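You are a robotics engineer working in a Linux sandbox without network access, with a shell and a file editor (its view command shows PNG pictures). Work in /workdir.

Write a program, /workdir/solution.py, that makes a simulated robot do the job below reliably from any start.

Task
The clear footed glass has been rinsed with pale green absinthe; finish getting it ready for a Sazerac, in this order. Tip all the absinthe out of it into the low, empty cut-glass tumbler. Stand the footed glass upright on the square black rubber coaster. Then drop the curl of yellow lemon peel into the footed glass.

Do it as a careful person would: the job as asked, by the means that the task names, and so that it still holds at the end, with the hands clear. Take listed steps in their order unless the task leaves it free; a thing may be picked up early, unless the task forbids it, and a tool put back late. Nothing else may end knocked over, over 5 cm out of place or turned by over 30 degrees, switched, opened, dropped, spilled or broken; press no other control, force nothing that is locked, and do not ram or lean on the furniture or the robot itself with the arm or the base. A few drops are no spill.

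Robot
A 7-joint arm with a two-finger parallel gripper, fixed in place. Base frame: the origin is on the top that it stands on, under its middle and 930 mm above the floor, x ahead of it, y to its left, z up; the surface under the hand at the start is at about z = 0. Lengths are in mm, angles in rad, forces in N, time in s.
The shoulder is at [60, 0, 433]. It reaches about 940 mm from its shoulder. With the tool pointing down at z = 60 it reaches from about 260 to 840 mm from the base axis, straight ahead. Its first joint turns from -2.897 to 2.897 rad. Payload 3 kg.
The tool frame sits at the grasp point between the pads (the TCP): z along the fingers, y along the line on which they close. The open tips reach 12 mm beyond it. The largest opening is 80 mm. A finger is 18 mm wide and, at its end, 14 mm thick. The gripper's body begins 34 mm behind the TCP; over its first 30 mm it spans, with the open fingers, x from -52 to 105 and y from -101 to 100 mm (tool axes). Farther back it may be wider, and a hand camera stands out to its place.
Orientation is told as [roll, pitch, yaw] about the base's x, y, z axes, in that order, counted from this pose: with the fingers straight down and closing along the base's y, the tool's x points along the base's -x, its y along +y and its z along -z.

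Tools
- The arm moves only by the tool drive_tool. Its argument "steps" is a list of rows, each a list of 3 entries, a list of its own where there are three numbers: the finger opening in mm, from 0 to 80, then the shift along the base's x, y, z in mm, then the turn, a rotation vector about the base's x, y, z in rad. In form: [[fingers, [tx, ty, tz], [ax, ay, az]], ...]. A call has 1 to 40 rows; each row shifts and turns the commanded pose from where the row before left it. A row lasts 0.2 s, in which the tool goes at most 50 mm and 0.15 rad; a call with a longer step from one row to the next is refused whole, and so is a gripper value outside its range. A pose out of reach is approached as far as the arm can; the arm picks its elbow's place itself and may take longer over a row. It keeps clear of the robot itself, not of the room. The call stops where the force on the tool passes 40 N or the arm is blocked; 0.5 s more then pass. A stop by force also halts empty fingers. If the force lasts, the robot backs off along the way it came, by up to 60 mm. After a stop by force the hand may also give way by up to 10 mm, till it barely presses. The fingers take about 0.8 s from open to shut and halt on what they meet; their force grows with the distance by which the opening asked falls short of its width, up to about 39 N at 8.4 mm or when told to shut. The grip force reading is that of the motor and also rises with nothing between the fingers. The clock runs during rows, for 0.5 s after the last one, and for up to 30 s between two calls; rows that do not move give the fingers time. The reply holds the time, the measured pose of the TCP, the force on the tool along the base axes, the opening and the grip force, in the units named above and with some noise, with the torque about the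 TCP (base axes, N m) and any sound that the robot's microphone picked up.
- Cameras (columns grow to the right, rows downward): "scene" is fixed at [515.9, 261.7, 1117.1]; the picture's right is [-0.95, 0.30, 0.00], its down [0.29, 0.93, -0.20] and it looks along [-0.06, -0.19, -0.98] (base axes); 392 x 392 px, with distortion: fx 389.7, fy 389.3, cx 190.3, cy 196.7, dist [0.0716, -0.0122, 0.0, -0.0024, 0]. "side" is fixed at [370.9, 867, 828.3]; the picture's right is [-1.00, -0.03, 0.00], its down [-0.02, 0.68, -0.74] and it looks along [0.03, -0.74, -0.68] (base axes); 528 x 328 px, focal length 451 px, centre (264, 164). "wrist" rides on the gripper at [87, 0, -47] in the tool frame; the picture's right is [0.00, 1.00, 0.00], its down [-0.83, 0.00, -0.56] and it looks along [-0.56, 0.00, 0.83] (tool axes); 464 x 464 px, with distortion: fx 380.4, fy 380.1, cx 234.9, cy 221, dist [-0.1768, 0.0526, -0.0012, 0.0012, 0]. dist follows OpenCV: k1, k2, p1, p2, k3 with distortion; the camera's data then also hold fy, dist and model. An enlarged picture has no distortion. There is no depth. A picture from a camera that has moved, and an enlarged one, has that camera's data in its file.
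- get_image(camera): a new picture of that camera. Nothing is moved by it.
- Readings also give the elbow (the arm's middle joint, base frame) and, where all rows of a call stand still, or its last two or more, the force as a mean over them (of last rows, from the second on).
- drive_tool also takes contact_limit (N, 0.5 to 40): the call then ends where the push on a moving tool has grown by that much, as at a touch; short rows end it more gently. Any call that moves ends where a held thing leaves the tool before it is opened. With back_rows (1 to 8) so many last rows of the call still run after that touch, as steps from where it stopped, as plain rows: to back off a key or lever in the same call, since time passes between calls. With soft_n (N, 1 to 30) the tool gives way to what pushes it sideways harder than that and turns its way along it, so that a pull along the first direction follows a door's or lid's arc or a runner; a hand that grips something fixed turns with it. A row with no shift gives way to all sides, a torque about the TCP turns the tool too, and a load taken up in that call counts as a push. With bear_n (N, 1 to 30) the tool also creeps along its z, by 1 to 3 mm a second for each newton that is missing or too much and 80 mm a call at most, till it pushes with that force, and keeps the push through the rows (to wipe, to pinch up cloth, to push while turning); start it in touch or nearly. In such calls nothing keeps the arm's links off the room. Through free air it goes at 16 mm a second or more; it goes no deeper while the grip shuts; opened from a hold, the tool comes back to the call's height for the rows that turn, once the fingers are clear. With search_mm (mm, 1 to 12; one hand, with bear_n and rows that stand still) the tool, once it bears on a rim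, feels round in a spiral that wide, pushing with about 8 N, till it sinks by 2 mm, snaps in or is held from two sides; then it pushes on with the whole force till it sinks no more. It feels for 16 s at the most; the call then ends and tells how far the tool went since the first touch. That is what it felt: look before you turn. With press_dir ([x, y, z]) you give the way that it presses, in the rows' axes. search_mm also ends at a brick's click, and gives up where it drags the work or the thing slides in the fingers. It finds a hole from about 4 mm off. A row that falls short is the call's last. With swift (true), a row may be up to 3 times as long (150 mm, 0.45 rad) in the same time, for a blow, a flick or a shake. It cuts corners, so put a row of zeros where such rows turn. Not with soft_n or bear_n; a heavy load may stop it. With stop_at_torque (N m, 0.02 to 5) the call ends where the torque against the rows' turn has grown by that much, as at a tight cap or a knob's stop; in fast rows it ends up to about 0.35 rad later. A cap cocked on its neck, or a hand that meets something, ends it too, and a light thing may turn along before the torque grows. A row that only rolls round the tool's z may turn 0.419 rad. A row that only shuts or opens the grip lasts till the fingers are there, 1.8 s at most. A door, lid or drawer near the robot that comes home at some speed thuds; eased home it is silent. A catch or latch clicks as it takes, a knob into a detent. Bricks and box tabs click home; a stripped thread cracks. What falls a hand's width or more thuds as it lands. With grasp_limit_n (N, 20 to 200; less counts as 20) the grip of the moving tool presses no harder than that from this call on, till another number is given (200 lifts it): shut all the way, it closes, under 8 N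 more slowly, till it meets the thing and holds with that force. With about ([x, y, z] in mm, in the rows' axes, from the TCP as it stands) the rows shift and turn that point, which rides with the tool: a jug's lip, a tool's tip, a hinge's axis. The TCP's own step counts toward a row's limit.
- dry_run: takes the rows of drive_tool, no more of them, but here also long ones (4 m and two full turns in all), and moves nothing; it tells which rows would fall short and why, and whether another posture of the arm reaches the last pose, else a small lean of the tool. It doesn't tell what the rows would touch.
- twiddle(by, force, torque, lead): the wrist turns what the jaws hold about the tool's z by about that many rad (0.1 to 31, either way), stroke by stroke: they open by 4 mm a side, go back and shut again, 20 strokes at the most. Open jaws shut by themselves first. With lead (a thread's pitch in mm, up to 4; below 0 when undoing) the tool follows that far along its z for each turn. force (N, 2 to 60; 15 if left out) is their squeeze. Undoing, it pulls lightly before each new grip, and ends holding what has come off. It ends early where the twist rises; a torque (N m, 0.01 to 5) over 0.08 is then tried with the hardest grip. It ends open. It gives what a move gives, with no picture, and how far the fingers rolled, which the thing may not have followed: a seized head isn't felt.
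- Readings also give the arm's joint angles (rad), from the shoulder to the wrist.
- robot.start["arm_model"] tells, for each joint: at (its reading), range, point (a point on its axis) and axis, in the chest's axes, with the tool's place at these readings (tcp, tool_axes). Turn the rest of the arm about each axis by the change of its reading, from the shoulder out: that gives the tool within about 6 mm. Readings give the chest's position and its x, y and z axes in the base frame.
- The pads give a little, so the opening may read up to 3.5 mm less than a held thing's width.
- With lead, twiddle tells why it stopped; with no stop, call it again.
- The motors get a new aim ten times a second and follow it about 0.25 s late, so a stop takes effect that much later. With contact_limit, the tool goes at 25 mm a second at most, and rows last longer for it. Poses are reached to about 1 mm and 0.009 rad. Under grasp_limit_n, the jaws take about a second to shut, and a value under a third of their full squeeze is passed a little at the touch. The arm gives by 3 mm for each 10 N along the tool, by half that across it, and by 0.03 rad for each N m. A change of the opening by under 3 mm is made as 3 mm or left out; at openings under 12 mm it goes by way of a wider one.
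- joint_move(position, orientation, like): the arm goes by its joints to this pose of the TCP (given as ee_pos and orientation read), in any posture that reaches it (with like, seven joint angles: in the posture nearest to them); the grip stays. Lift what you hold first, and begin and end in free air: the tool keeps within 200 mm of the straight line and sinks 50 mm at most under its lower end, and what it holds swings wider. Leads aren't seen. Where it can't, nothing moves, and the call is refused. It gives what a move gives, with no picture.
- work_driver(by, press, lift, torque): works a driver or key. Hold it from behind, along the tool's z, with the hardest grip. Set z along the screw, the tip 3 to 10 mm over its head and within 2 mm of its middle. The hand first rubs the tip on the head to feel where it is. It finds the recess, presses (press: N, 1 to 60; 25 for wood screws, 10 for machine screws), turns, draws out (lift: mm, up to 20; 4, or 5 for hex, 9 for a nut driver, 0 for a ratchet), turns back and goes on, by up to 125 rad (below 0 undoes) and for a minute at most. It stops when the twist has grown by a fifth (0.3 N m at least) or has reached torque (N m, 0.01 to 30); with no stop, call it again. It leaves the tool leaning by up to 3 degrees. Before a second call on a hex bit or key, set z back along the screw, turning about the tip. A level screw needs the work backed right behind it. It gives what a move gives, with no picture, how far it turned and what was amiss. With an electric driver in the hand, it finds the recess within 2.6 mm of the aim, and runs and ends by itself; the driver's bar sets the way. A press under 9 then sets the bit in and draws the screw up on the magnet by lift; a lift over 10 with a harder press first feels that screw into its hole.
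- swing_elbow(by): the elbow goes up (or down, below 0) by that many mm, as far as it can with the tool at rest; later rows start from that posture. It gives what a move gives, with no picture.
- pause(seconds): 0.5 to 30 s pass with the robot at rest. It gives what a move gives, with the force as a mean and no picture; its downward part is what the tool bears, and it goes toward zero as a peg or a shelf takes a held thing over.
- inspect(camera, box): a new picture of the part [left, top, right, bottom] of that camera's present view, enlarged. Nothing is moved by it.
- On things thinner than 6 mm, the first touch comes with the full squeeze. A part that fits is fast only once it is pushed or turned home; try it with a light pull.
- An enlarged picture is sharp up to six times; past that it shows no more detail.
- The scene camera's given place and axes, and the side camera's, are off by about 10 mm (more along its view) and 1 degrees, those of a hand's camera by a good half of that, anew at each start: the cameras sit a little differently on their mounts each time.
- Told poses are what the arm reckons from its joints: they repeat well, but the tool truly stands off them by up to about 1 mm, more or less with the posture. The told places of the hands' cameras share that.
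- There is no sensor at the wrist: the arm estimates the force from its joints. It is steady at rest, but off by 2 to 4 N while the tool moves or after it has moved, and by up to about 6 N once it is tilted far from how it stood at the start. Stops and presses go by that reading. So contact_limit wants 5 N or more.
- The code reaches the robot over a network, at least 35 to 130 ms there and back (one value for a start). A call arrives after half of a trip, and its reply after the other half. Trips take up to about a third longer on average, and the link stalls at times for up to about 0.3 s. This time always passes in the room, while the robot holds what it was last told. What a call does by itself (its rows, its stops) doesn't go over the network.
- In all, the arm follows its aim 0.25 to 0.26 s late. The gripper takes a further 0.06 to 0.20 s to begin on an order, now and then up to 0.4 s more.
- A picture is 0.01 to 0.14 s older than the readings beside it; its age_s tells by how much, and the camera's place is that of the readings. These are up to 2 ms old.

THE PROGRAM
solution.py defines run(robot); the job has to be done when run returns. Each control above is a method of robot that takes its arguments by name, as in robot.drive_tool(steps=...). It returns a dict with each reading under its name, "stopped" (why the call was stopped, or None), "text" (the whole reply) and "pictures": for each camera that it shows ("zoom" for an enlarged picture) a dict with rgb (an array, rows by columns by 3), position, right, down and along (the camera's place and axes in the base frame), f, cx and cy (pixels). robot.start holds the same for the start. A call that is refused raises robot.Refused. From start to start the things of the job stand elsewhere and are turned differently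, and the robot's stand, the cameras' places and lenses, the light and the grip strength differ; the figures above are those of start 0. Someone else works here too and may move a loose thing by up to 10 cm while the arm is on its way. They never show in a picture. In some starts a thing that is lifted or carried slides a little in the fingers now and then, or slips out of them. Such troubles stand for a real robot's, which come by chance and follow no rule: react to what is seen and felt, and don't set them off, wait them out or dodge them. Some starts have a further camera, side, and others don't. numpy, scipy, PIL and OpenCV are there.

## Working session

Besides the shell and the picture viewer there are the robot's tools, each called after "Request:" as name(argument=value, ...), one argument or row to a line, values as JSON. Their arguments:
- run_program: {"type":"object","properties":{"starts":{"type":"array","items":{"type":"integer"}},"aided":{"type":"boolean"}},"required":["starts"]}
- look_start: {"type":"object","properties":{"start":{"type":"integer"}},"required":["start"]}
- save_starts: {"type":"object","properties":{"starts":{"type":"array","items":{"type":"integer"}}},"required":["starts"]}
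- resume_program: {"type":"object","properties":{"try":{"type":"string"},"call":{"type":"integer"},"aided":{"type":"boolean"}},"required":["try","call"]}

Start 0 reads:
time: 0.0
ee_pos: [554.5, 49.1, 444.3]
orientation: [0.0, 0.0, 0.0]
contact_force: [0.0, 0.0, 0.0]
moment: [0.0, 0.0, 0.0]
grip_width: 80.2
finger_force: 0.0
joint angles: [0.04, -0.161, 0.056, 2.218, 0.01, 1.084, 0.091]
elbow: [91.2, 5.9, 758.0]
chest position: [0.1, 0.2, 432.8]
chest axes: [[1.0, 0.0, 0.0], [0.0, 1.0, 0.0], [0.0, 0.0, 1.0]]
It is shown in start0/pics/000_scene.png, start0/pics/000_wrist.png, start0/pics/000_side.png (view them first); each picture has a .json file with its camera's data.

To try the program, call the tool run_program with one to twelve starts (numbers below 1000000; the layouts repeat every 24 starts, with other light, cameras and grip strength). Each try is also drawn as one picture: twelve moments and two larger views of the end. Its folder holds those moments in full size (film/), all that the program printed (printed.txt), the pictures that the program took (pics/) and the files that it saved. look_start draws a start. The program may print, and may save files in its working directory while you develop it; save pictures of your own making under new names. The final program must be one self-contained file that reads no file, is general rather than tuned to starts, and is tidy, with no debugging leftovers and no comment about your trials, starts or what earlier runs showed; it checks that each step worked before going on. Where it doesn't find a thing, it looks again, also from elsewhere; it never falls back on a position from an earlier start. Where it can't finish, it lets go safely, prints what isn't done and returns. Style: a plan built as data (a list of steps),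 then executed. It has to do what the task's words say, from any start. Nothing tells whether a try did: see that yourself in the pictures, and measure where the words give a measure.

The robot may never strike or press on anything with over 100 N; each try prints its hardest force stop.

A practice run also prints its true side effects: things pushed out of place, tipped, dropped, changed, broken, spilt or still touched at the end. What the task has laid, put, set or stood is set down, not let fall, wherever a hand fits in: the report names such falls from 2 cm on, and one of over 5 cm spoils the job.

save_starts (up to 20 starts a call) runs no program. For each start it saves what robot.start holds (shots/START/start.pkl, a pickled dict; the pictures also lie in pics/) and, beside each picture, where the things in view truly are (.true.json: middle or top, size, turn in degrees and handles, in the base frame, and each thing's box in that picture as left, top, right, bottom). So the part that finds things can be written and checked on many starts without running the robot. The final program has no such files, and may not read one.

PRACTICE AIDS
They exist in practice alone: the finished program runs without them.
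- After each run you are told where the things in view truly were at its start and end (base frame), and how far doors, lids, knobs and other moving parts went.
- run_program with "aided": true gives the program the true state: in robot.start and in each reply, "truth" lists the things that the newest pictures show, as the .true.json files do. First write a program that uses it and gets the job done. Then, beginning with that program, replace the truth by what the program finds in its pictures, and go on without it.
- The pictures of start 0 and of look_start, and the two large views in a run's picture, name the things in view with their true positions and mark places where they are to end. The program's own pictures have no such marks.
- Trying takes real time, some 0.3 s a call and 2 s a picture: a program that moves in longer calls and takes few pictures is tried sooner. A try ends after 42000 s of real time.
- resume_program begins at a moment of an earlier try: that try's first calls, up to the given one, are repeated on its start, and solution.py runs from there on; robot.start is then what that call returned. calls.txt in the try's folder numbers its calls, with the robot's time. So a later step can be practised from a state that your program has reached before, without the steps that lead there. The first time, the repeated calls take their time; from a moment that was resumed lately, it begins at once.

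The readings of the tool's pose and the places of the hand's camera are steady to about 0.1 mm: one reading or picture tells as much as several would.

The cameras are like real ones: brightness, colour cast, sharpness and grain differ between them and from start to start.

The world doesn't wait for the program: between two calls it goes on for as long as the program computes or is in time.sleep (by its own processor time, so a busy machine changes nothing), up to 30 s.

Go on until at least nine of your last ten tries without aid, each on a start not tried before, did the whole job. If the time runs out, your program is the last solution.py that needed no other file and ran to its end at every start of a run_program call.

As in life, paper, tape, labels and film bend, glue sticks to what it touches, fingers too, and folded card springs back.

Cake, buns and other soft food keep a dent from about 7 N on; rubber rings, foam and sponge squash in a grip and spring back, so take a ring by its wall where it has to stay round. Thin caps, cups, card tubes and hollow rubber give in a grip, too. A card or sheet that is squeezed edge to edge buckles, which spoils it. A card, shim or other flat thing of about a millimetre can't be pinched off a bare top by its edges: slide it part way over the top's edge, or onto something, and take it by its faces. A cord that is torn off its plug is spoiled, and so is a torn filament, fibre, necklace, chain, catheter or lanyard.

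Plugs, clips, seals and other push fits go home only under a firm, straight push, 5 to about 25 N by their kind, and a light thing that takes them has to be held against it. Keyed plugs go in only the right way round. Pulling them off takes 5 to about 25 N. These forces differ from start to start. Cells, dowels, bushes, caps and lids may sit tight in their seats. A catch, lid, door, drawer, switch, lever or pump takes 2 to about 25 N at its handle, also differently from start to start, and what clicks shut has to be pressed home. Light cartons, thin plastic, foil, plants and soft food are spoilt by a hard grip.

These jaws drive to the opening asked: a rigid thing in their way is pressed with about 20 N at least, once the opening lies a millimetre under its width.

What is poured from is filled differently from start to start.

```bash
cd /workdir; ls -laR . | head -50; cat start0/pics/*.json; nproc; python3 -V
```

```text
.:
total 16
drwxr-xr-x  4 agent agent 4096 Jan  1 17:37 .
drwxr-xr-x 22 root  root  4096 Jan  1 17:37 ..
drwxr-xr-x  2 agent agent 4096 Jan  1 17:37 pics
drwxr-xr-x  3 agent agent 4096 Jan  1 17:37 start0

./pics:
total 8
drwxr-xr-x 2 agent agent 4096 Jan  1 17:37 .
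drwxr-xr-x 4 agent agent 4096 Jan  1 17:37 ..

./start0:
total 12
drwxr-xr-x 3 agent agent 4096 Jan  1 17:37 .
drwxr-xr-x 4 agent agent 4096 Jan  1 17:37 ..
drwxr-xr-x 2 agent agent 4096 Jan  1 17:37 pics

./start0/pics:
total 748
drwxr-xr-x 2 agent agent   4096 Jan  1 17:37 .
drwxr-xr-x 3 agent agent   4096 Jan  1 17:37 ..
-rw-r--r-- 1 agent agent    272 Jan  1  1970 000_scene.json
-rw-r--r-- 1 agent agent 207870 Jan  1  1970 000_scene.png
-rw-r--r-- 1 agent agent    195 Jan  1  1970 000_side.json
-rw-r--r-- 1 agent agent 238089 Jan  1  1970 000_side.png
-rw-r--r-- 1 agent agent    271 Jan  1  1970 000_wrist.json
-rw-r--r-- 1 agent agent 293673 Jan  1  1970 000_wrist.png
{"position": [515.9, 261.7, 1117.1], "right": [-0.9538, 0.3005, 0.0], "down": [0.2942, 0.9338, -0.2035], "along": [-0.0612, -0.1941, -0.9791], "f": 389.7, "cx": 190.3, "cy": 196.7, "fy": 389.3, "dist": [0.0716, -0.0122, 0.0, -0.0024, 0], "model": "radial", "age_s": 0.123}{"position": [370.9, 867.0, 828.3], "right": [-0.9994, -0.0347, 0.0], "down": [-0.0235, 0.6762, -0.7364], "along": [0.0255, -0.7359, -0.6766], "f": 450.6, "cx": 264.0, "cy": 164.0, "age_s": 0.12}{"position": [468.5, 49.0, 491.3], "right": [-0.0011, 1.0, -0.0005], "down": [0.8272, 0.0012, 0.5619], "along": [0.5619, 0.0002, -0.8272], "f": 380.4, "cx": 234.9, "cy": 221.0, "fy": 380.1, "dist": [-0.1768, 0.0526, -0.0012, 0.0012, 0], "model": "radial", "age_s": 0.104}2
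Python 3.13.15
```

View /workdir/start0/pics/000_scene.png

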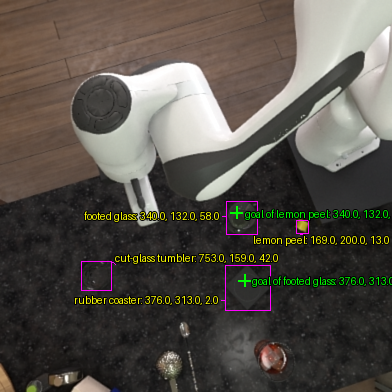

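View /workdir/start0/pics/000_wrist.png

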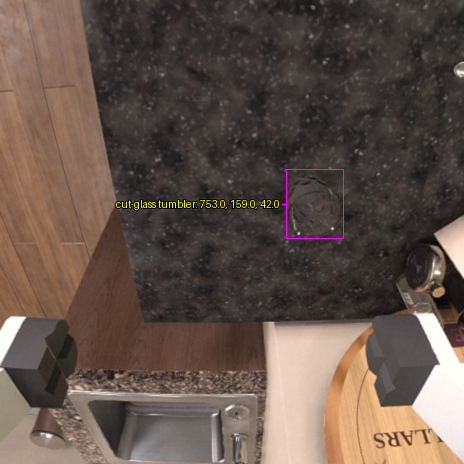

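View /workdir/start0/pics/000_side.png

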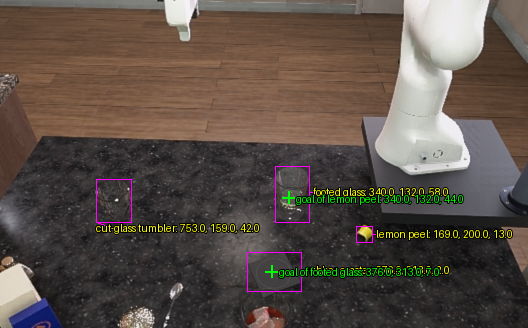

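Request:
save_starts(
  starts=[0,1,2,3,4,5,6,7,8,9,10,11],
)

```text
shots/0: start.pkl, pics/000_scene.true.json, pics/000_wrist.true.json, pics/000_side.true.json
shots/1: start.pkl, pics/000_scene.true.json, pics/000_wrist.true.json, pics/000_side.true.json
shots/2: start.pkl, pics/000_scene.true.json, pics/000_wrist.true.json, pics/000_side.true.json
shots/3: start.pkl, pics/000_scene.true.json, pics/000_wrist.true.json, pics/000_side.true.json
shots/4: start.pkl, pics/000_scene.true.json, pics/000_wrist.true.json, pics/000_side.true.json
shots/5: start.pkl, pics/000_scene.true.json, pics/000_wrist.true.json, pics/000_side.true.json
shots/6: start.pkl, pics/000_scene.true.json, pics/000_wrist.true.json, pics/000_side.true.json
shots/7: start.pkl, pics/000_scene.true.json, pics/000_wrist.true.json, pics/000_side.true.json
shots/8: start.pkl, pics/000_scene.true.json, pics/000_wrist.true.json, pics/000_side.true.json
shots/9: start.pkl, pics/000_scene.true.json, pics/000_wrist.true.json, pics/000_side.true.json
shots/10: start.pkl, pics/000_scene.true.json, pics/000_wrist.true.json, pics/000_side.true.json
shots/11: start.pkl, pics/000_scene.true.json, pics/000_wrist.true.json, pics/000_side.true.json
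```

```bash
cd /workdir; ls -R shots/0; cat shots/0/pics/*.true.json; python3 -c "
import pickle
d=pickle.load(open('shots/0/start.pkl','rb'))
for k,v in d.items():
    if k=='pictures':
        for c,p in v.items(): print(c,{a:(b if a!='rgb' else b.shape) for a,b in p.items()})
    else: print(k,':',v)
"; pip list 2>/dev/null
```

```text
shots/0:
pics
start.pkl

shots/0/pics:
000_scene.json
000_scene.png
000_scene.true.json
000_side.json
000_side.png
000_side.true.json
000_wrist.json
000_wrist.png
000_wrist.true.json
{"time_s": 0.0, "things": [{"name": "footed glass", "centre": [340.0, 132.0, 58.0], "size": [77.0, 75.0, 116.0], "yaw": -31.0, "tilt": 0, "foot_top_z": [0.0, 116.0], "box": [226, 201, 257, 234]}, {"name": "cut-glass tumbler", "centre": [753.0, 159.0, 42.0], "size": [74.0, 73.0, 83.0], "yaw": 130.0, "tilt": 0, "foot_top_z": [0.0, 83.0], "box": [81, 261, 111, 290]}, {"name": "rubber coaster", "centre": [376.0, 313.0, 2.0], "size": [88.0, 88.0, 4.0], "yaw": 25.0, "tilt": 0, "foot_top_z": [0.0, 4.0], "box": [225, 265, 270, 310]}, {"name": "lemon peel", "centre": [169.0, 200.0, 13.0], "corners": [[167.0, 220.0, 9.0], [152.0, 201.0, 11.0], [172.0, 181.0, 10.0], [186.0, 197.0, 6.0]], "top_z": 21.0, "box": [296, 220, 308, 233]}]}{"time_s": 0.0, "things": [{"name": "footed glass", "centre": [340.0, 132.0, 58.0], "size": [77.0, 75.0, 116.0], "yaw": -31.0, "tilt": 0, "foot_top_z": [0.0, 116.0], "box": [275, 166, 309, 222]}, {"name": "cut-glass tumbler", "centre": [753.0, 159.0, 42.0], "size": [74.0, 73.0, 83.0], "yaw": 130.0, "tilt": 0, "foot_top_z": [0.0, 83.0], "box": [96, 179, 131, 222]}, {"name": "rubber coaster", "centre": [376.0, 313.0, 2.0], "size": [88.0, 88.0, 4.0], "yaw": 25.0, "tilt": 0, "foot_top_z": [0.0, 4.0], "box": [247, 252, 301, 291]}, {"name": "lemon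 peel", "centre": [169.0, 200.0, 13.0], "corners": [[167.0, 220.0, 9.0], [152.0, 201.0, 11.0], [172.0, 181.0, 10.0], [186.0, 197.0, 6.0]], "top_z": 21.0, "box": [356, 226, 372, 242]}]}{"time_s": 0.0, "things": [{"name": "footed glass", "centre": [340.0, 132.0, 58.0], "size": [77.0, 75.0, 116.0], "yaw": -31.0, "tilt": 0, "foot_top_z": [0.0, 116.0]}, {"name": "cut-glass tumbler", "centre": [753.0, 159.0, 42.0], "size": [74.0, 73.0, 83.0], "yaw": 130.0, "tilt": 0, "foot_top_z": [0.0, 83.0], "box": [286, 169, 343, 238]}, {"name": "rubber coaster", "centre": [376.0, 313.0, 2.0], "size": [88.0, 88.0, 4.0], "yaw": 25.0, "tilt": 0, "foot_top_z": [0.0, 4.0]}, {"name": "lemon peel", "centre": [169.0, 200.0, 13.0], "corners": [[167.0, 220.0, 9.0], [152.0, 201.0, 11.0], [172.0, 181.0, 10.0], [186.0, 197.0, 6.0]], "top_z": 21.0}]}stopped : None
text : time: 0.0
ee_pos: [554.5, 49.1, 444.3]
orientation: [0.0, 0.0, 0.0]
contact_force: [0.0, 0.0, 0.0]
moment: [0.0, 0.0, 0.0]
grip_width: 80.2
finger_force: 0.0
joint angles: [0.04, -0.161, 0.056, 2.218, 0.01, 1.084, 0.091]
elbow: [91.2, 5.9, 758.0]
chest position: [0.1, 0.2, 432.8]
chest axes: [[1.0, 0.0, 0.0], [0.0, 1.0, 0.0], [0.0, 0.0, 1.0]]
time : 0.0
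ee_pos : [554.5, 49.1, 444.3]
orientation : [0.0, 0.0, 0.0]
contact_force : [0.0, 0.0, 0.0]
moment : [0.0, 0.0, 0.0]
grip_width : 80.2
finger_force : 0.0
joint angles : [0.04, -0.161, 0.056, 2.218, 0.01, 1.084, 0.091]
elbow : [91.2, 5.9, 758.0]
chest position : [0.1, 0.2, 432.8]
chest axes : [[1.0, 0.0, 0.0], [0.0, 1.0, 0.0], [0.0, 0.0, 1.0]]
scene {'position': array([ 515.9,  261.7, 1117.1]), 'right': array([-0.9538,  0.3005,  0.    ]), 'down': array([ 0.2942,  0.9338, -0.2035]), 'along': array([-0.0612, -0.1941, -0.9791]), 'f': 389.7, 'cx': 190.3, 'cy': 196.7, 'fy': 389.3, 'dist': array([ 0.0716, -0.0122,  0.    , -0.0024,  0.    ]), 'model': 'radial', 'age_s': 0.123, 'rgb': (392, 392, 3)}
wrist {'position': array([468.5,  49. , 491.3]), 'right': array([-1.1e-03,  1.0e+00, -5.0e-04]), 'down': array([0.8272, 0.0012, 0.5619]), 'along': array([ 5.619e-01,  2.000e-04, -8.272e-01]), 'f': 380.4, 'cx': 234.9, 'cy': 221.0, 'fy': 380.1, 'dist': array([-0.1768,  0.0526, -0.0012,  0.0012,  0.    ]), 'model': 'radial', 'age_s': 0.104, 'rgb': (464, 464, 3)}
side {'position': array([370.9, 867. , 828.3]), 'right': array([-0.9994, -0.0347,  0.    ]), 'down': array([-0.0235,  0.6762, -0.7364]), 'along': array([ 0.0255, -0.7359, -0.6766]), 'f': 450.6, 'cx': 264.0, 'cy': 164.0, 'age_s': 0.12, 'rgb': (328, 528, 3)}
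arm_model : {'at': [0.04032, -0.1604, 0.05637, 2.21762, 0.00977, 1.08455, 0.09076], 'range': [[-2.86234, 2.86234], [-1.72788, 1.72788], [-2.86234, 2.86234], [0.10472, 3.03687], [-2.86234, 2.86234], [-0.57596, 3.12414], [-3.64774, 2.07694]], 'point': [[60.0, 0.0, 0.0], [60.0, 0.0, 0.0], [9.6, -2.0, 312.0], [90.7, 5.9, 325.1], [467.0, 41.2, 218.4], [467.0, 41.2, 218.4], [554.6, 49.1, 111.4]], 'axis': [[0.0, 0.0, 1.0], [-0.0404, 0.9992, 0.0], [-0.1595, -0.0064, 0.9872], [-0.0958, 0.9954, -0.009], [0.8802, 0.0805, -0.4678], [-0.0913, 0.9958, -0.0004], [-0.0005, -0.0004, -1.0]], 'slides': [False, False, False, False, False, False, False], 'tcp': [554.5, 49.1, 11.4], 'tool_axes': [[-1.0, -0.0007, 0.0005], [-0.0007, 1.0, -0.0004], [-0.0005, -0.0004, -1.0]]}
```

Request:
save_starts(
  starts=[12,13,14,15,16,17,18,19,20,21,22,23],
)

```text
shots/12: start.pkl, pics/000_scene.true.json, pics/000_wrist.true.json, pics/000_side.true.json
shots/13: start.pkl, pics/000_scene.true.json, pics/000_wrist.true.json, pics/000_side.true.json
shots/14: start.pkl, pics/000_scene.true.json, pics/000_wrist.true.json, pics/000_side.true.json
shots/15: start.pkl, pics/000_scene.true.json, pics/000_wrist.true.json, pics/000_side.true.json
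shots/16: start.pkl, pics/000_scene.true.json, pics/000_wrist.true.json, pics/000_side.true.json
shots/17: start.pkl, pics/000_scene.true.json, pics/000_wrist.true.json, pics/000_side.true.json
shots/18: start.pkl, pics/000_scene.true.json, pics/000_wrist.true.json, pics/000_side.true.json
shots/19: start.pkl, pics/000_scene.true.json, pics/000_wrist.true.json, pics/000_side.true.json
shots/20: start.pkl, pics/000_scene.true.json, pics/000_wrist.true.json, pics/000_side.true.json
shots/21: start.pkl, pics/000_scene.true.json, pics/000_wrist.true.json, pics/000_side.true.json
shots/22: start.pkl, pics/000_scene.true.json, pics/000_wrist.true.json, pics/000_side.true.json
shots/23: start.pkl, pics/000_scene.true.json, pics/000_wrist.true.json, pics/000_side.true.json
```

View /workdir/pics/m_scene0.png

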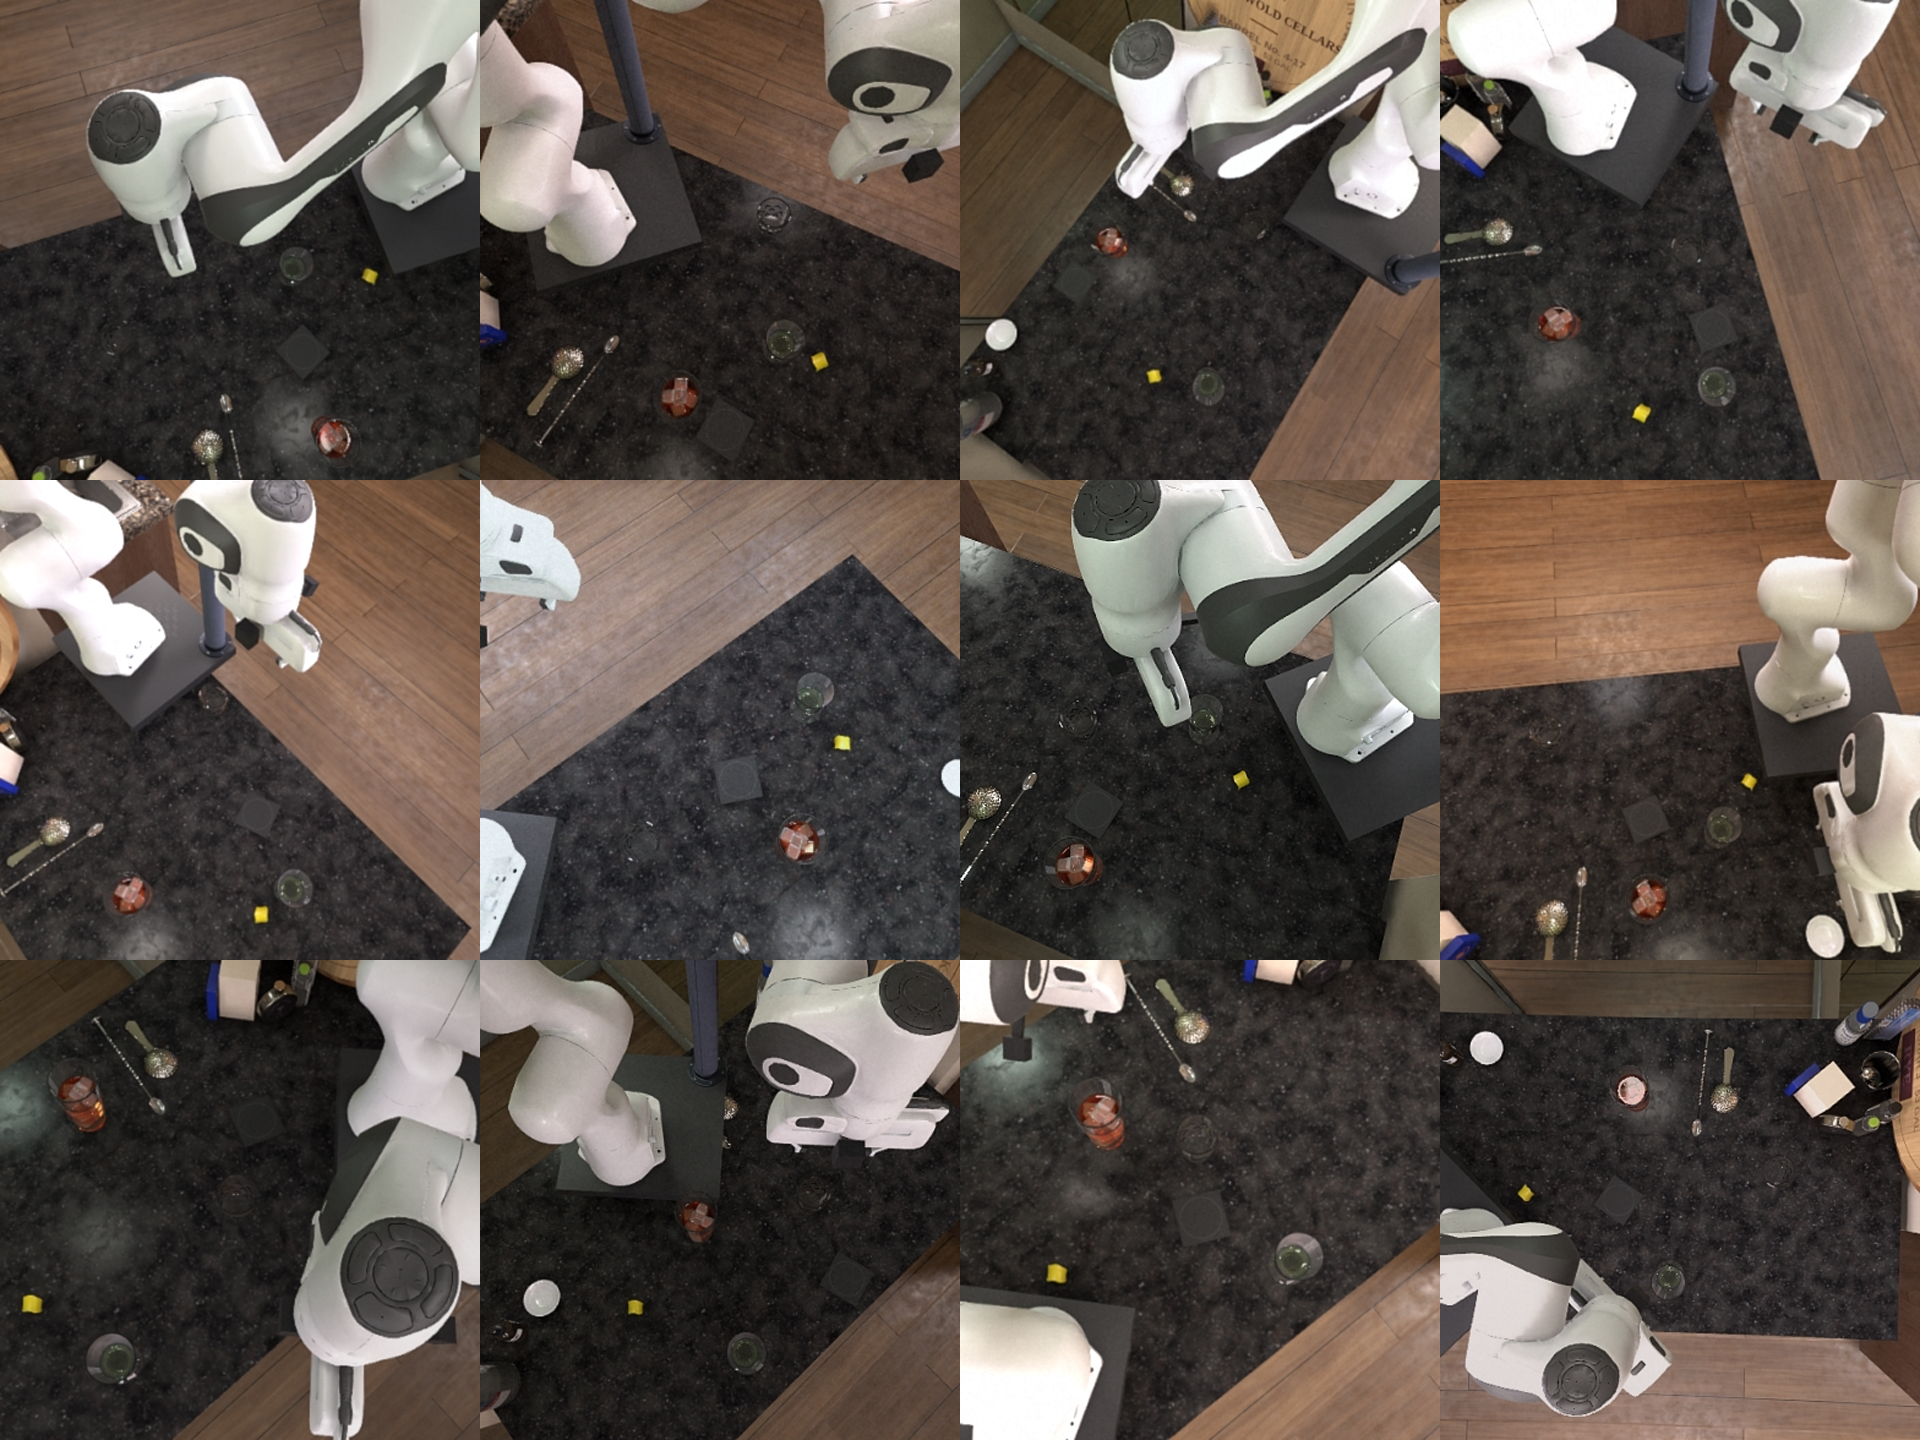

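View /workdir/pics/m_side0.png

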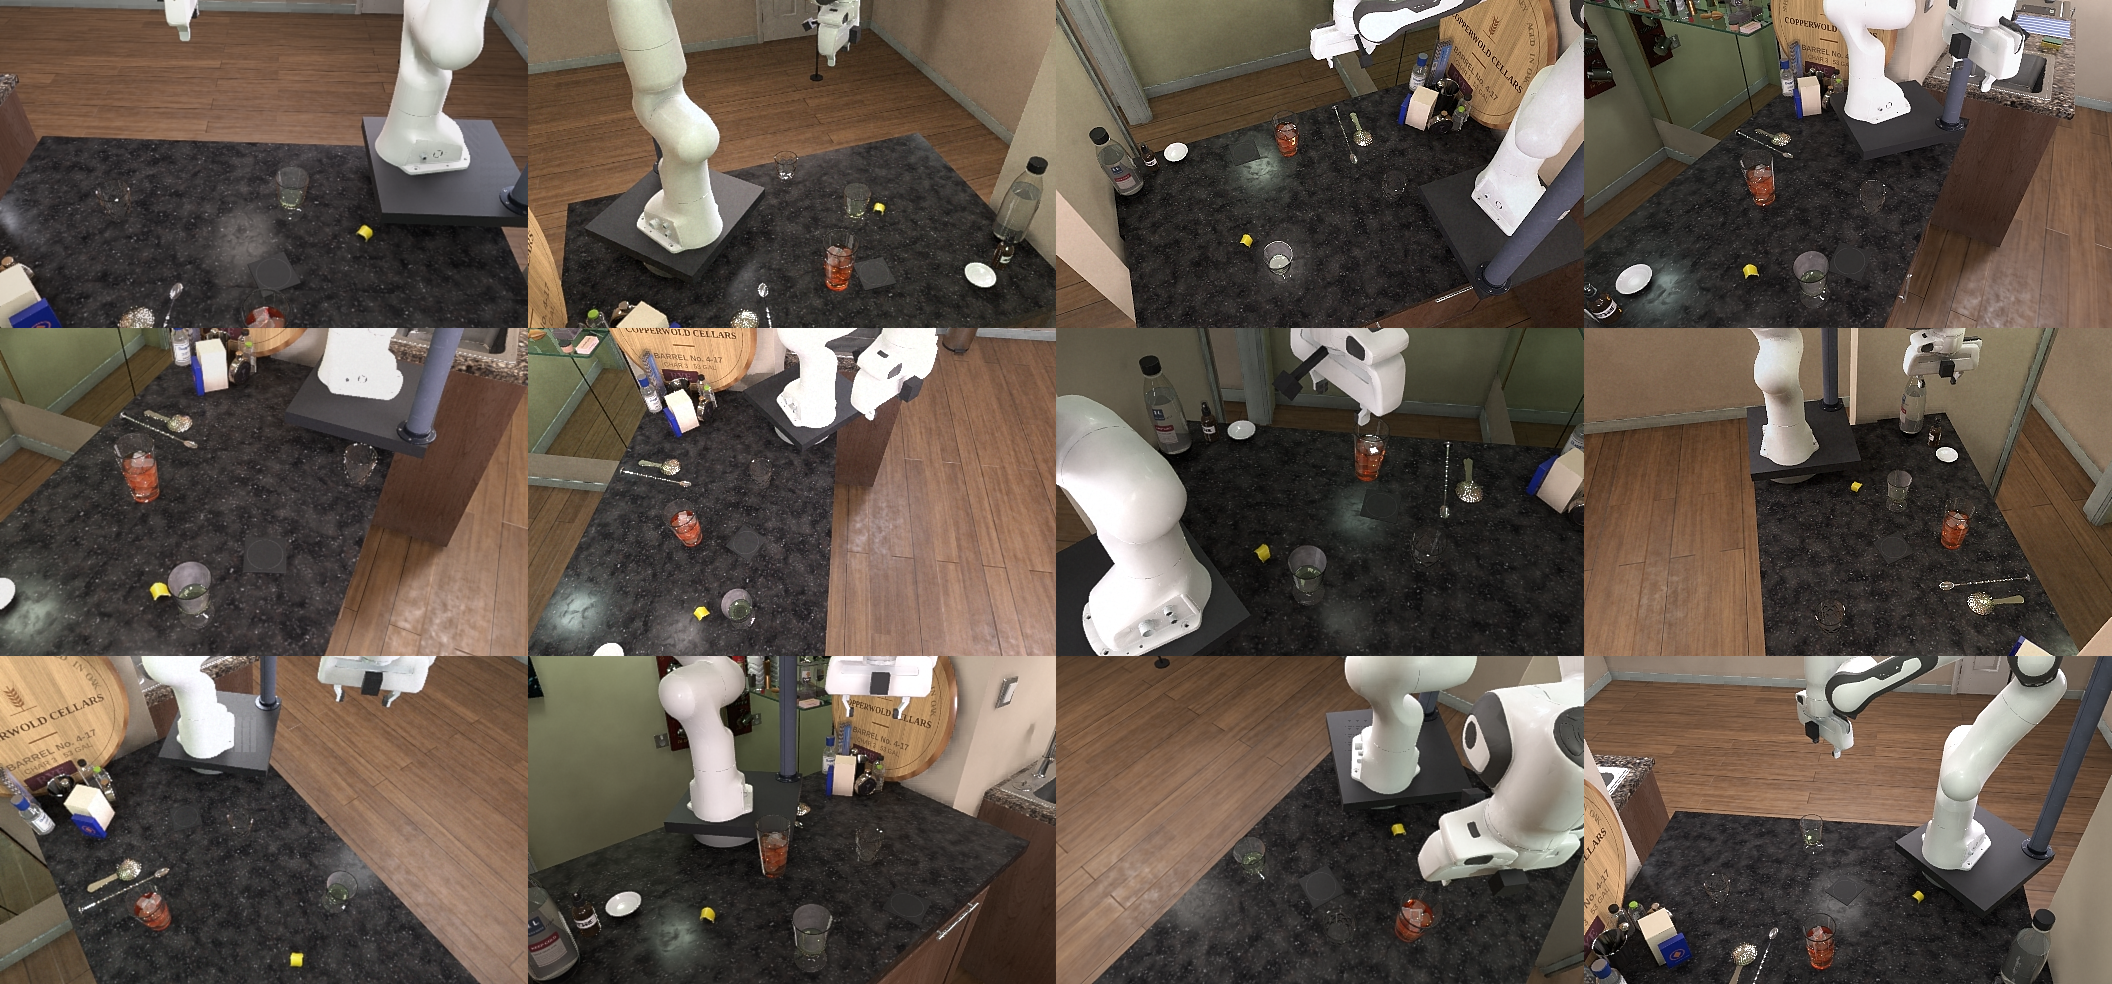

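View /workdir/pics/m_wrist0.png

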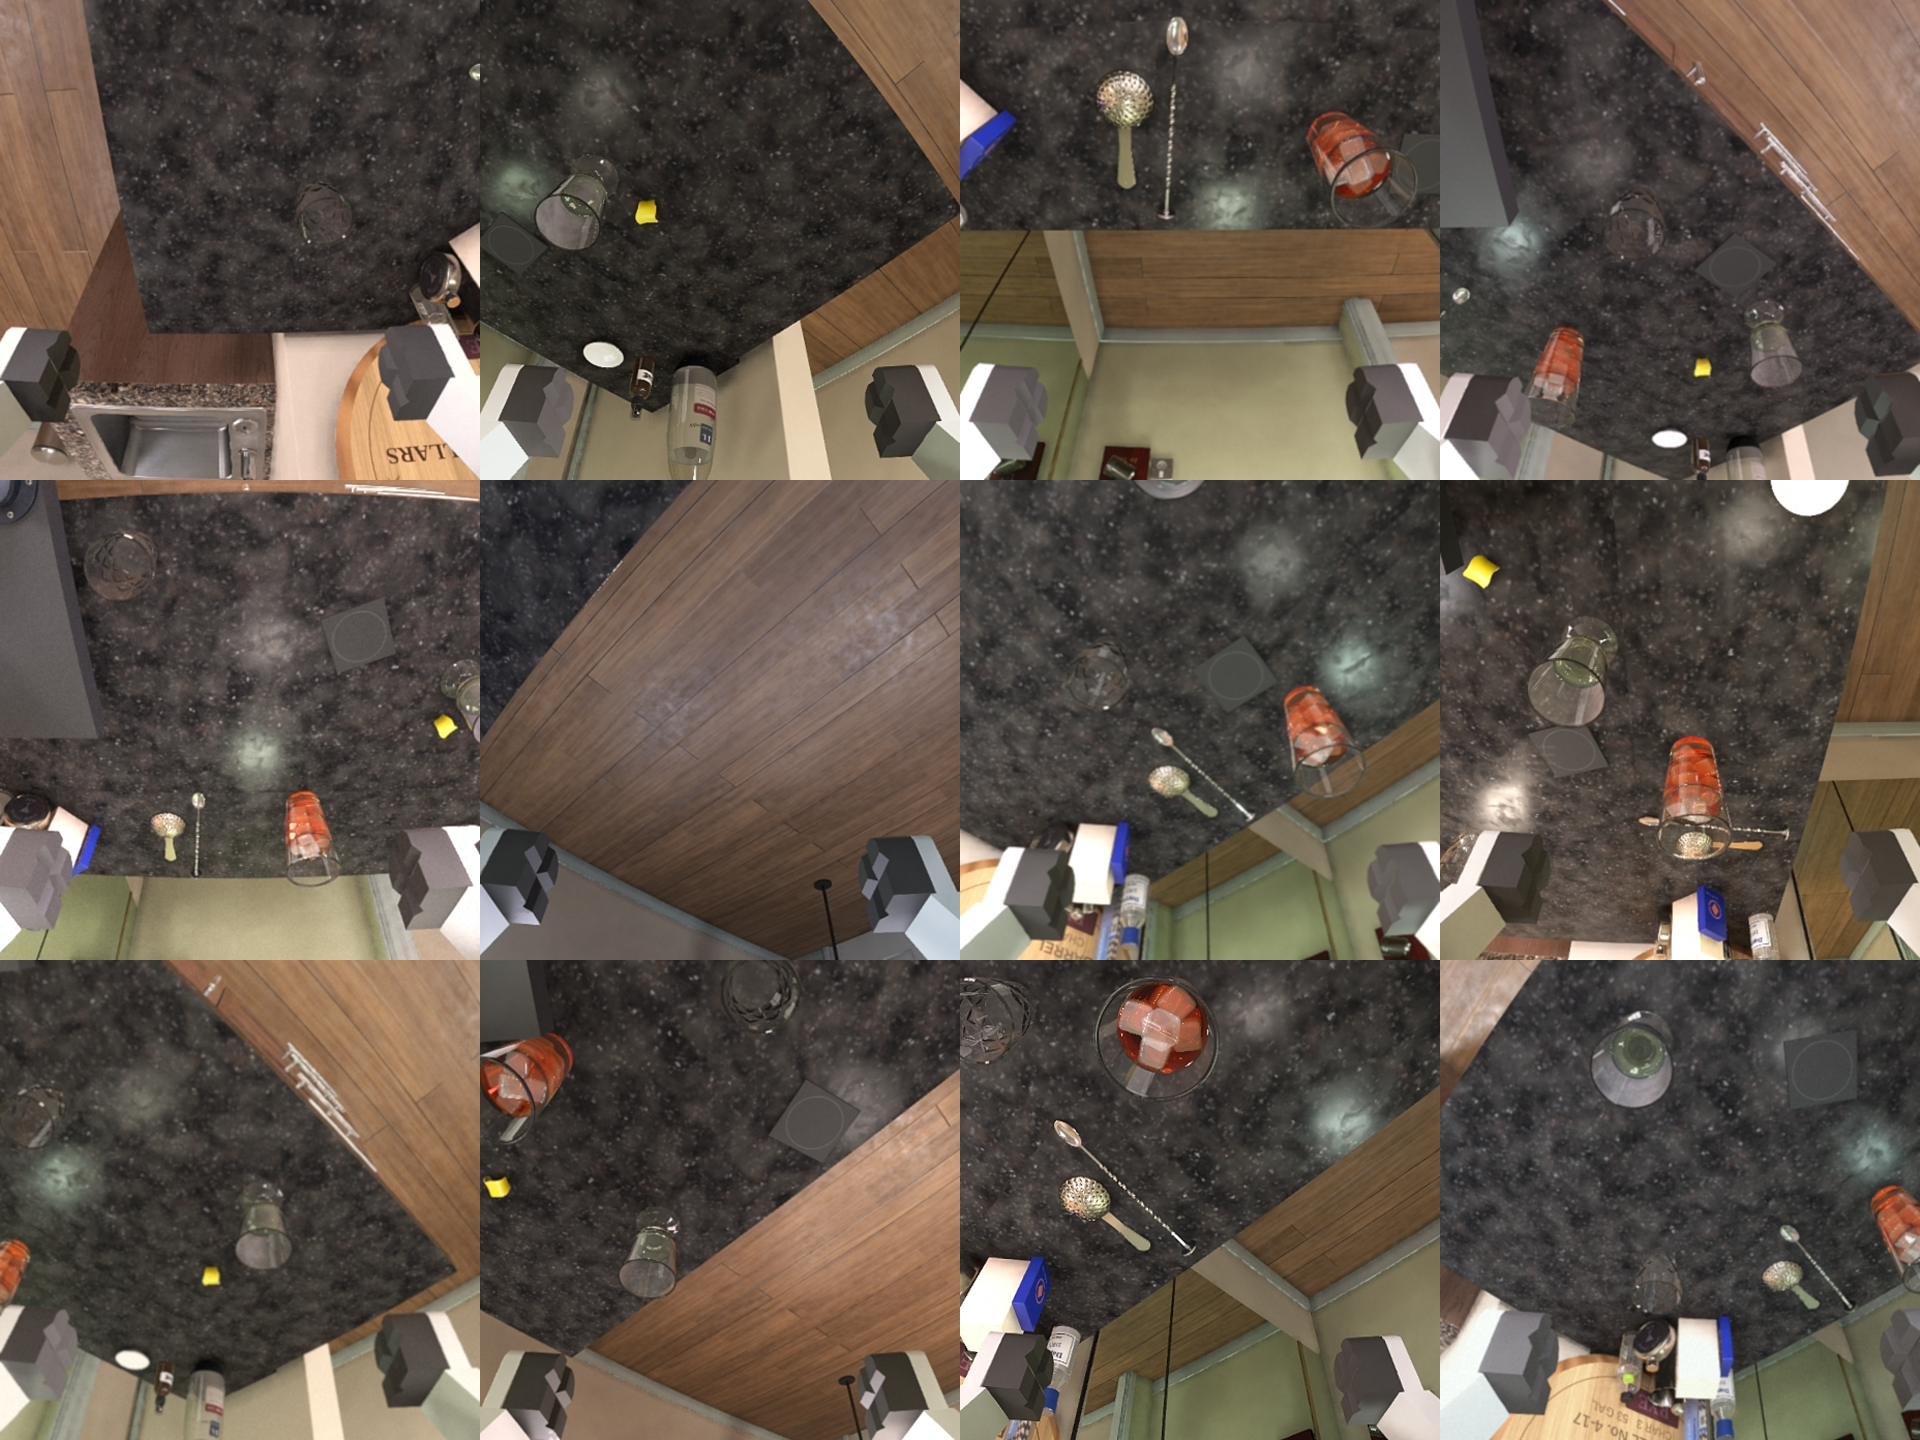

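View /workdir/pics/m_side1.png

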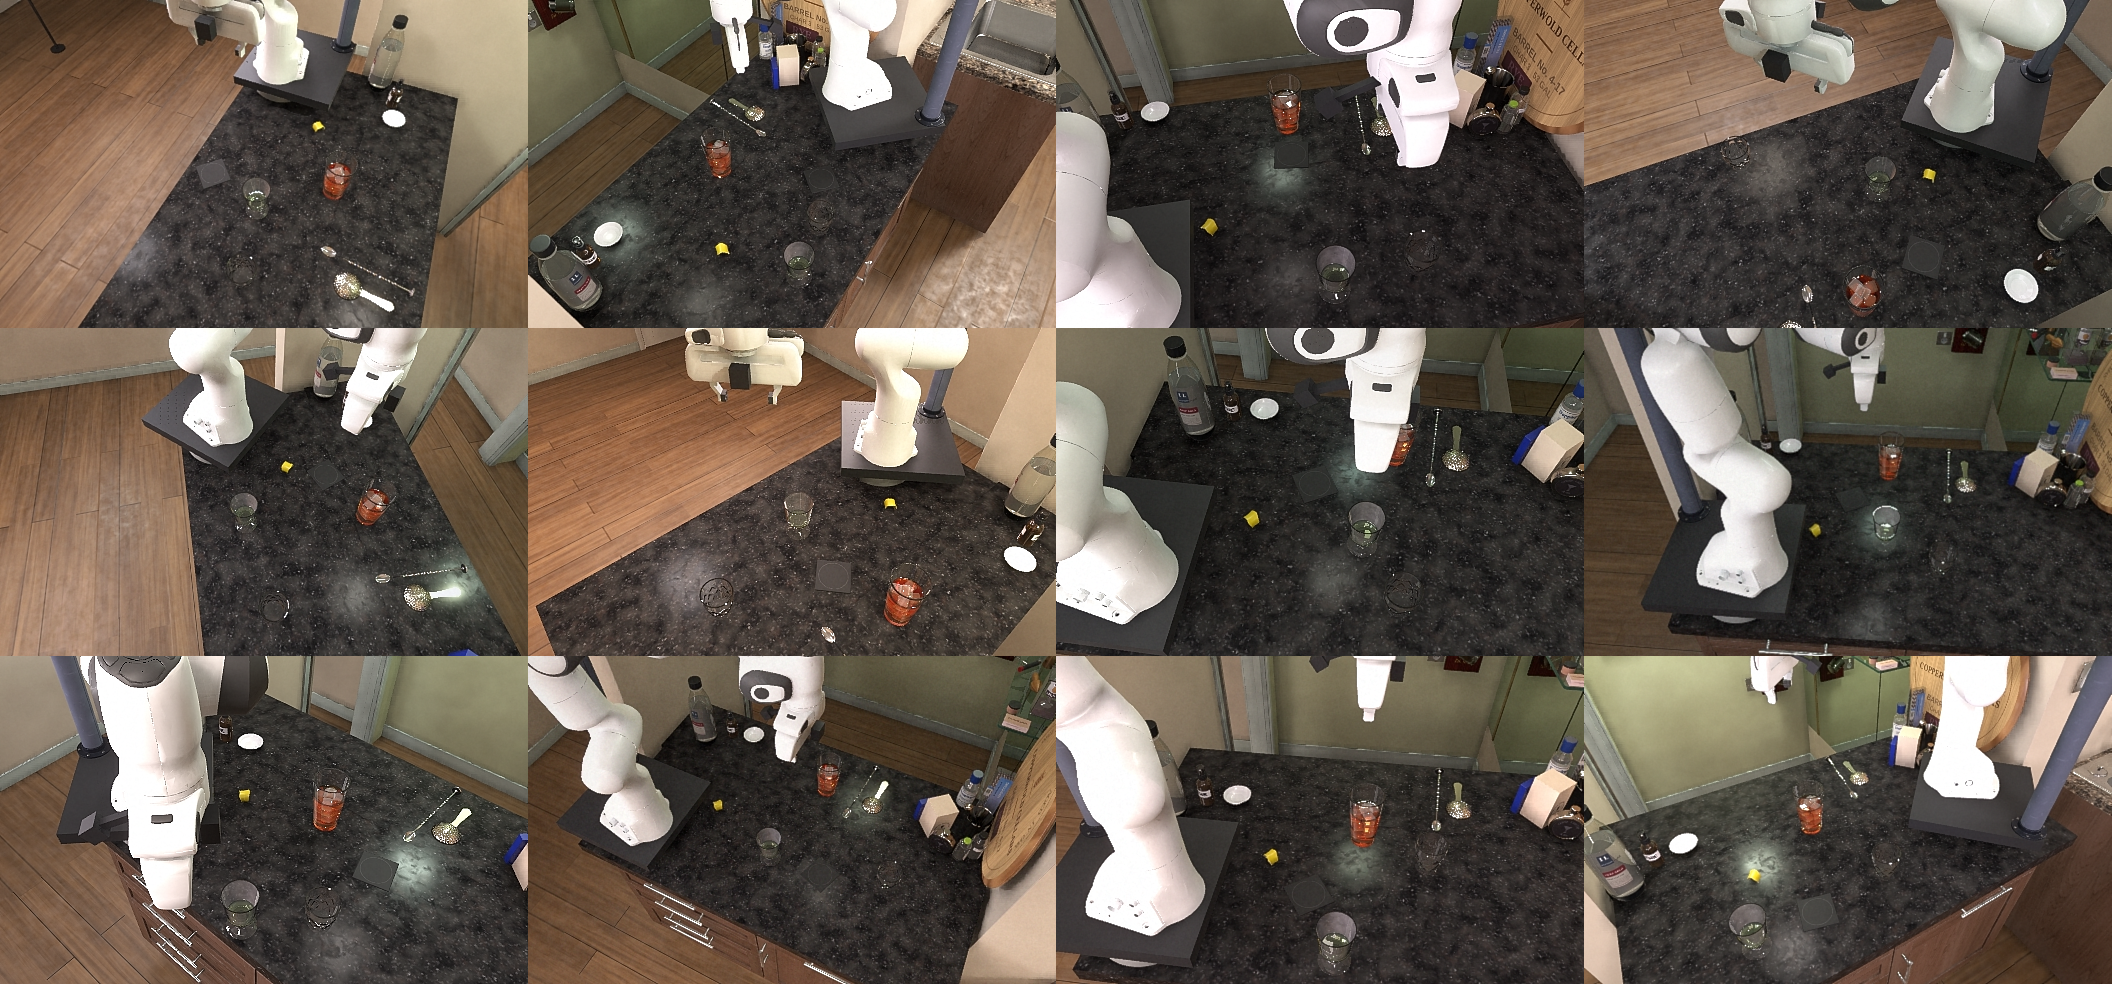

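```bash
cd /workdir; python3 - <<'E'
import pickle,json,numpy as np
for s in range(24):
    d=pickle.load(open(f'shots/{s}/start.pkl','rb'))
    w=d['pictures']['wrist']
    e=np.array(d['ee_pos'])
    print(s,np.round(w['position']-e,1),w['along'],w['right'],w['cx'],w['cy'],w['dist'][:2],d['joint angles'])
E
python3 -c "
import pkgutil
print([m.name for m in pkgutil.iter_modules() if 'site-packages' in str(m.module_finder)])"
```

```text
0 [-86.   -0.1  47. ] [ 5.619e-01  2.000e-04 -8.272e-01] [-1.1e-03  1.0e+00 -5.0e-04] 234.9 221.0 [-0.1768  0.0526] [0.04, -0.161, 0.056, 2.218, 0.01, 1.084, 0.091]
1 [-85.4   0.2  47.5] [ 0.5621 -0.001  -0.8271] [ 1.e-04  1.e+00 -1.e-03] 234.9 221.0 [-0.1768  0.0526] [1.145, -0.099, 0.054, 2.201, 0.007, 1.04, 1.196]
2 [-85.6  -0.2  47.7] [ 0.5637 -0.0016 -0.826 ] [ 2.2e-03  1.0e+00 -4.0e-04] 234.9 221.0 [-0.1768  0.0526] [0.742, -0.173, 0.061, 2.304, 0.012, 1.011, 0.796]
3 [-85.9  -0.1  47.5] [ 0.5625  0.0012 -0.8268] [-4.0e-04  1.0e+00  1.2e-03] 234.9 221.0 [-0.1768  0.0526] [1.016, -0.49, 0.663, 2.503, 0.339, 1.063, 1.45]
4 [-86.1  -0.2  47.7] [ 5.623e-01 -4.000e-04 -8.269e-01] [-0.0013  1.     -0.0013] 234.9 221.0 [-0.1768  0.0526] [1.6, -0.407, 0.288, 2.426, 0.126, 1.11, 1.808]
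5 [-86.5   0.   47.6] [ 5.630e-01  3.000e-04 -8.265e-01] [4.e-04 1.e+00 6.e-04] 234.9 221.0 [-0.1768  0.0526] [-0.131, -0.623, -0.178, 2.628, -0.113, 1.131, -0.227]
6 [-86.1   0.4  47.7] [ 5.626e-01 -7.000e-04 -8.268e-01] [ 1.e-03  1.e+00 -1.e-04] 234.9 221.0 [-0.1768  0.0526] [0.113, -0.73, -0.33, 2.7, -0.239, 1.152, -0.038]
7 [-85.9   0.2  47.7] [ 0.5637  0.0021 -0.826 ] [-0.0017  1.      0.0013] 234.9 221.0 [-0.1768  0.0526] [1.318, -0.267, 0.033, 2.527, 0.01, 0.881, 1.342]
8 [-86.2   0.1  47.6] [ 5.635e-01  8.000e-04 -8.260e-01] [0.001  1.     0.0016] 234.9 221.0 [-0.1768  0.0526] [1.196, -0.293, 0.031, 2.34, 0.01, 1.093, 1.222]
9 [-85.5  -0.2  47.6] [ 0.5611  0.0017 -0.8276] [5.0e-04 1.0e+00 2.3e-03] 234.9 221.0 [-0.1768  0.0526] [1.271, -0.449, 0.024, 2.553, 0.012, 1.035, 1.288]
10 [-85.3   0.1  47.9] [ 0.562   0.0018 -0.8271] [-7.0e-04  1.0e+00  1.7e-03] 234.9 221.0 [-0.1768  0.0526] [0.021, -0.286, 0.0, 2.555, 0.0, 0.871, 0.021]
11 [-85.7  -0.4  47.7] [ 0.5649  0.001  -0.8251] [-6.e-04  1.e+00  7.e-04] 234.9 221.0 [-0.1768  0.0526] [-0.935, -0.538, -0.014, 2.627, -0.005, 1.052, -0.942]
12 [-85.4   0.3  47.5] [ 5.621e-01  7.000e-04 -8.271e-01] [-4.e-04  1.e+00  6.e-04] 234.9 221.0 [-0.1768  0.0526] [0.161, -0.613, -0.133, 2.606, -0.084, 1.147, 0.087]
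13 [-85.1  -0.3  48. ] [ 0.5598  0.0011 -0.8286] [0.0047 1.     0.0045] 234.9 221.0 [-0.1768  0.0526] [0.449, -0.513, 0.016, 2.595, 0.016, 1.061, 0.461]
14 [-85.5   0.   47.9] [ 0.5631  0.0017 -0.8264] [0.    1.    0.002] 234.9 221.0 [-0.1768  0.0526] [0.03, -0.335, 0.047, 2.412, 0.019, 1.063, 0.066]
15 [-85.4   0.1  47.6] [ 5.634e-01 -1.000e-04 -8.262e-01] [-4.e-04  1.e+00 -4.e-04] 234.9 221.0 [-0.1768  0.0526] [-0.236, -0.389, -0.398, 2.37, -0.162, 1.138, -0.538]
16 [-86.4   0.2  47.8] [ 0.561  -0.0016 -0.8278] [3.1e-03 1.0e+00 3.0e-04] 234.9 221.0 [-0.1768  0.0526] [-0.005, -0.435, -0.002, 2.649, 0.0, 0.927, -0.003]
17 [-86.2  -0.3  47.4] [ 5.623e-01  1.000e-04 -8.269e-01] [-9.e-04  1.e+00 -5.e-04] 234.9 221.0 [-0.1768  0.0526] [-0.073, -0.445, -0.719, 2.358, -0.316, 1.148, -0.609]
18 [-85.6   0.3  47.8] [ 5.635e-01  2.000e-04 -8.262e-01] [-4.e-04  1.e+00  0.e+00] 234.9 221.0 [-0.1768  0.0526] [0.272, -0.368, 0.04, 2.515, 0.017, 0.993, 0.3]
19 [-85.1  -0.1  47.7] [ 0.5643 -0.0014 -0.8256] [ 4.0e-04  1.0e+00 -1.4e-03] 234.9 221.0 [-0.1768  0.0526] [0.967, -0.246, 0.023, 2.494, 0.007, 0.892, 0.984]
20 [-85.9   0.2  47.7] [ 0.5623  0.0014 -0.827 ] [-3.0e-04  1.0e+00  1.5e-03] 234.9 221.0 [-0.1768  0.0526] [-1.396, -0.248, -0.023, 2.428, -0.007, 0.962, -1.414]
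21 [-85.6   0.3  47.6] [ 0.5632 -0.0024 -0.8263] [ 2.8e-03  1.0e+00 -9.0e-04] 234.9 221.0 [-0.1768  0.0526] [0.435, -0.239, 0.063, 2.351, 0.016, 1.028, 0.489]
22 [-86.3   0.   47.4] [ 5.619e-01  8.000e-04 -8.272e-01] [-2.e-04  1.e+00  9.e-04] 234.9 221.0 [-0.1768  0.0526] [0.552, -0.335, 0.03, 2.447, 0.01, 1.03, 0.572]
23 [-87.1   0.4  46.5] [ 0.5618  0.0013 -0.8273] [-8.e-04  1.e+00  1.e-03] 234.9 221.0 [-0.1768  0.0526] [0.265, -0.164, 0.052, 2.36, 0.01, 0.946, 0.311]
['OpenGL', 'PIL', 'absl', 'etils', 'fsspec', 'glfw', 'importlib_resources', 'mujoco', 'numpy', 'scipy', 'typing_extensions', 'zipp']
```

```bash
mkdir -p /workdir/dev; cd /workdir; cat > solution.py <<'E'
import numpy as np, pickle, os, time
from scipy.spatial.transform import Rotation as Rot
R0=np.diag([-1.,1,-1])
def run(robot):
    print(os.getcwd(), [a for a in dir(robot) if not a.startswith('_')])
    print(robot.start['truth'])
    out=[]
    for cam,box in [('side',[262,160,326,224]),('side',[82,168,146,232]),('side',[332,202,396,266]),('side',[240,235,310,305]),('side',[340,60,528,248]),('scene',[60,240,130,310]),('scene',[0,196,196,392])]:
        r=robot.inspect(camera=cam,box=box); out.append(r)
        z=r['pictures']['zoom']; print({k:(v if k!='rgb' else v.shape) for k,v in z.items()})
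    print(r['text']); print(r.keys())
    r=robot.drive_tool(steps=[[80,[0,10,-10],[0,0,0]]]*10); print(r['text'], r.keys(), r['pictures'].keys())
    r=robot.inspect(camera='wrist',box=[0,0,464,464]); z=r['pictures']['zoom']; print({k:(v if k!='rgb' else v.shape) for k,v in z.items()})
    r=robot.inspect(camera='wrist',box=[150,120,320,290]); z=r['pictures']['zoom']; print({k:(v if k!='rgb' else v.shape) for k,v in z.items()})
    r=robot.dry_run(steps=[[80,[-400,0,-300],[0,0,0]]]); print(r['text'], r.keys())
    r=robot.dry_run(steps=[[80,[0,0,0],[0,0,3.0]],[80,[0,0,0],[0,-1,0]]]); print(r['text'], r.keys())
    r=robot.joint_move(position=[400,0,350],orientation=[0,0,0]); print(r['text'], r.keys())
E
```

```text
(no output)
```

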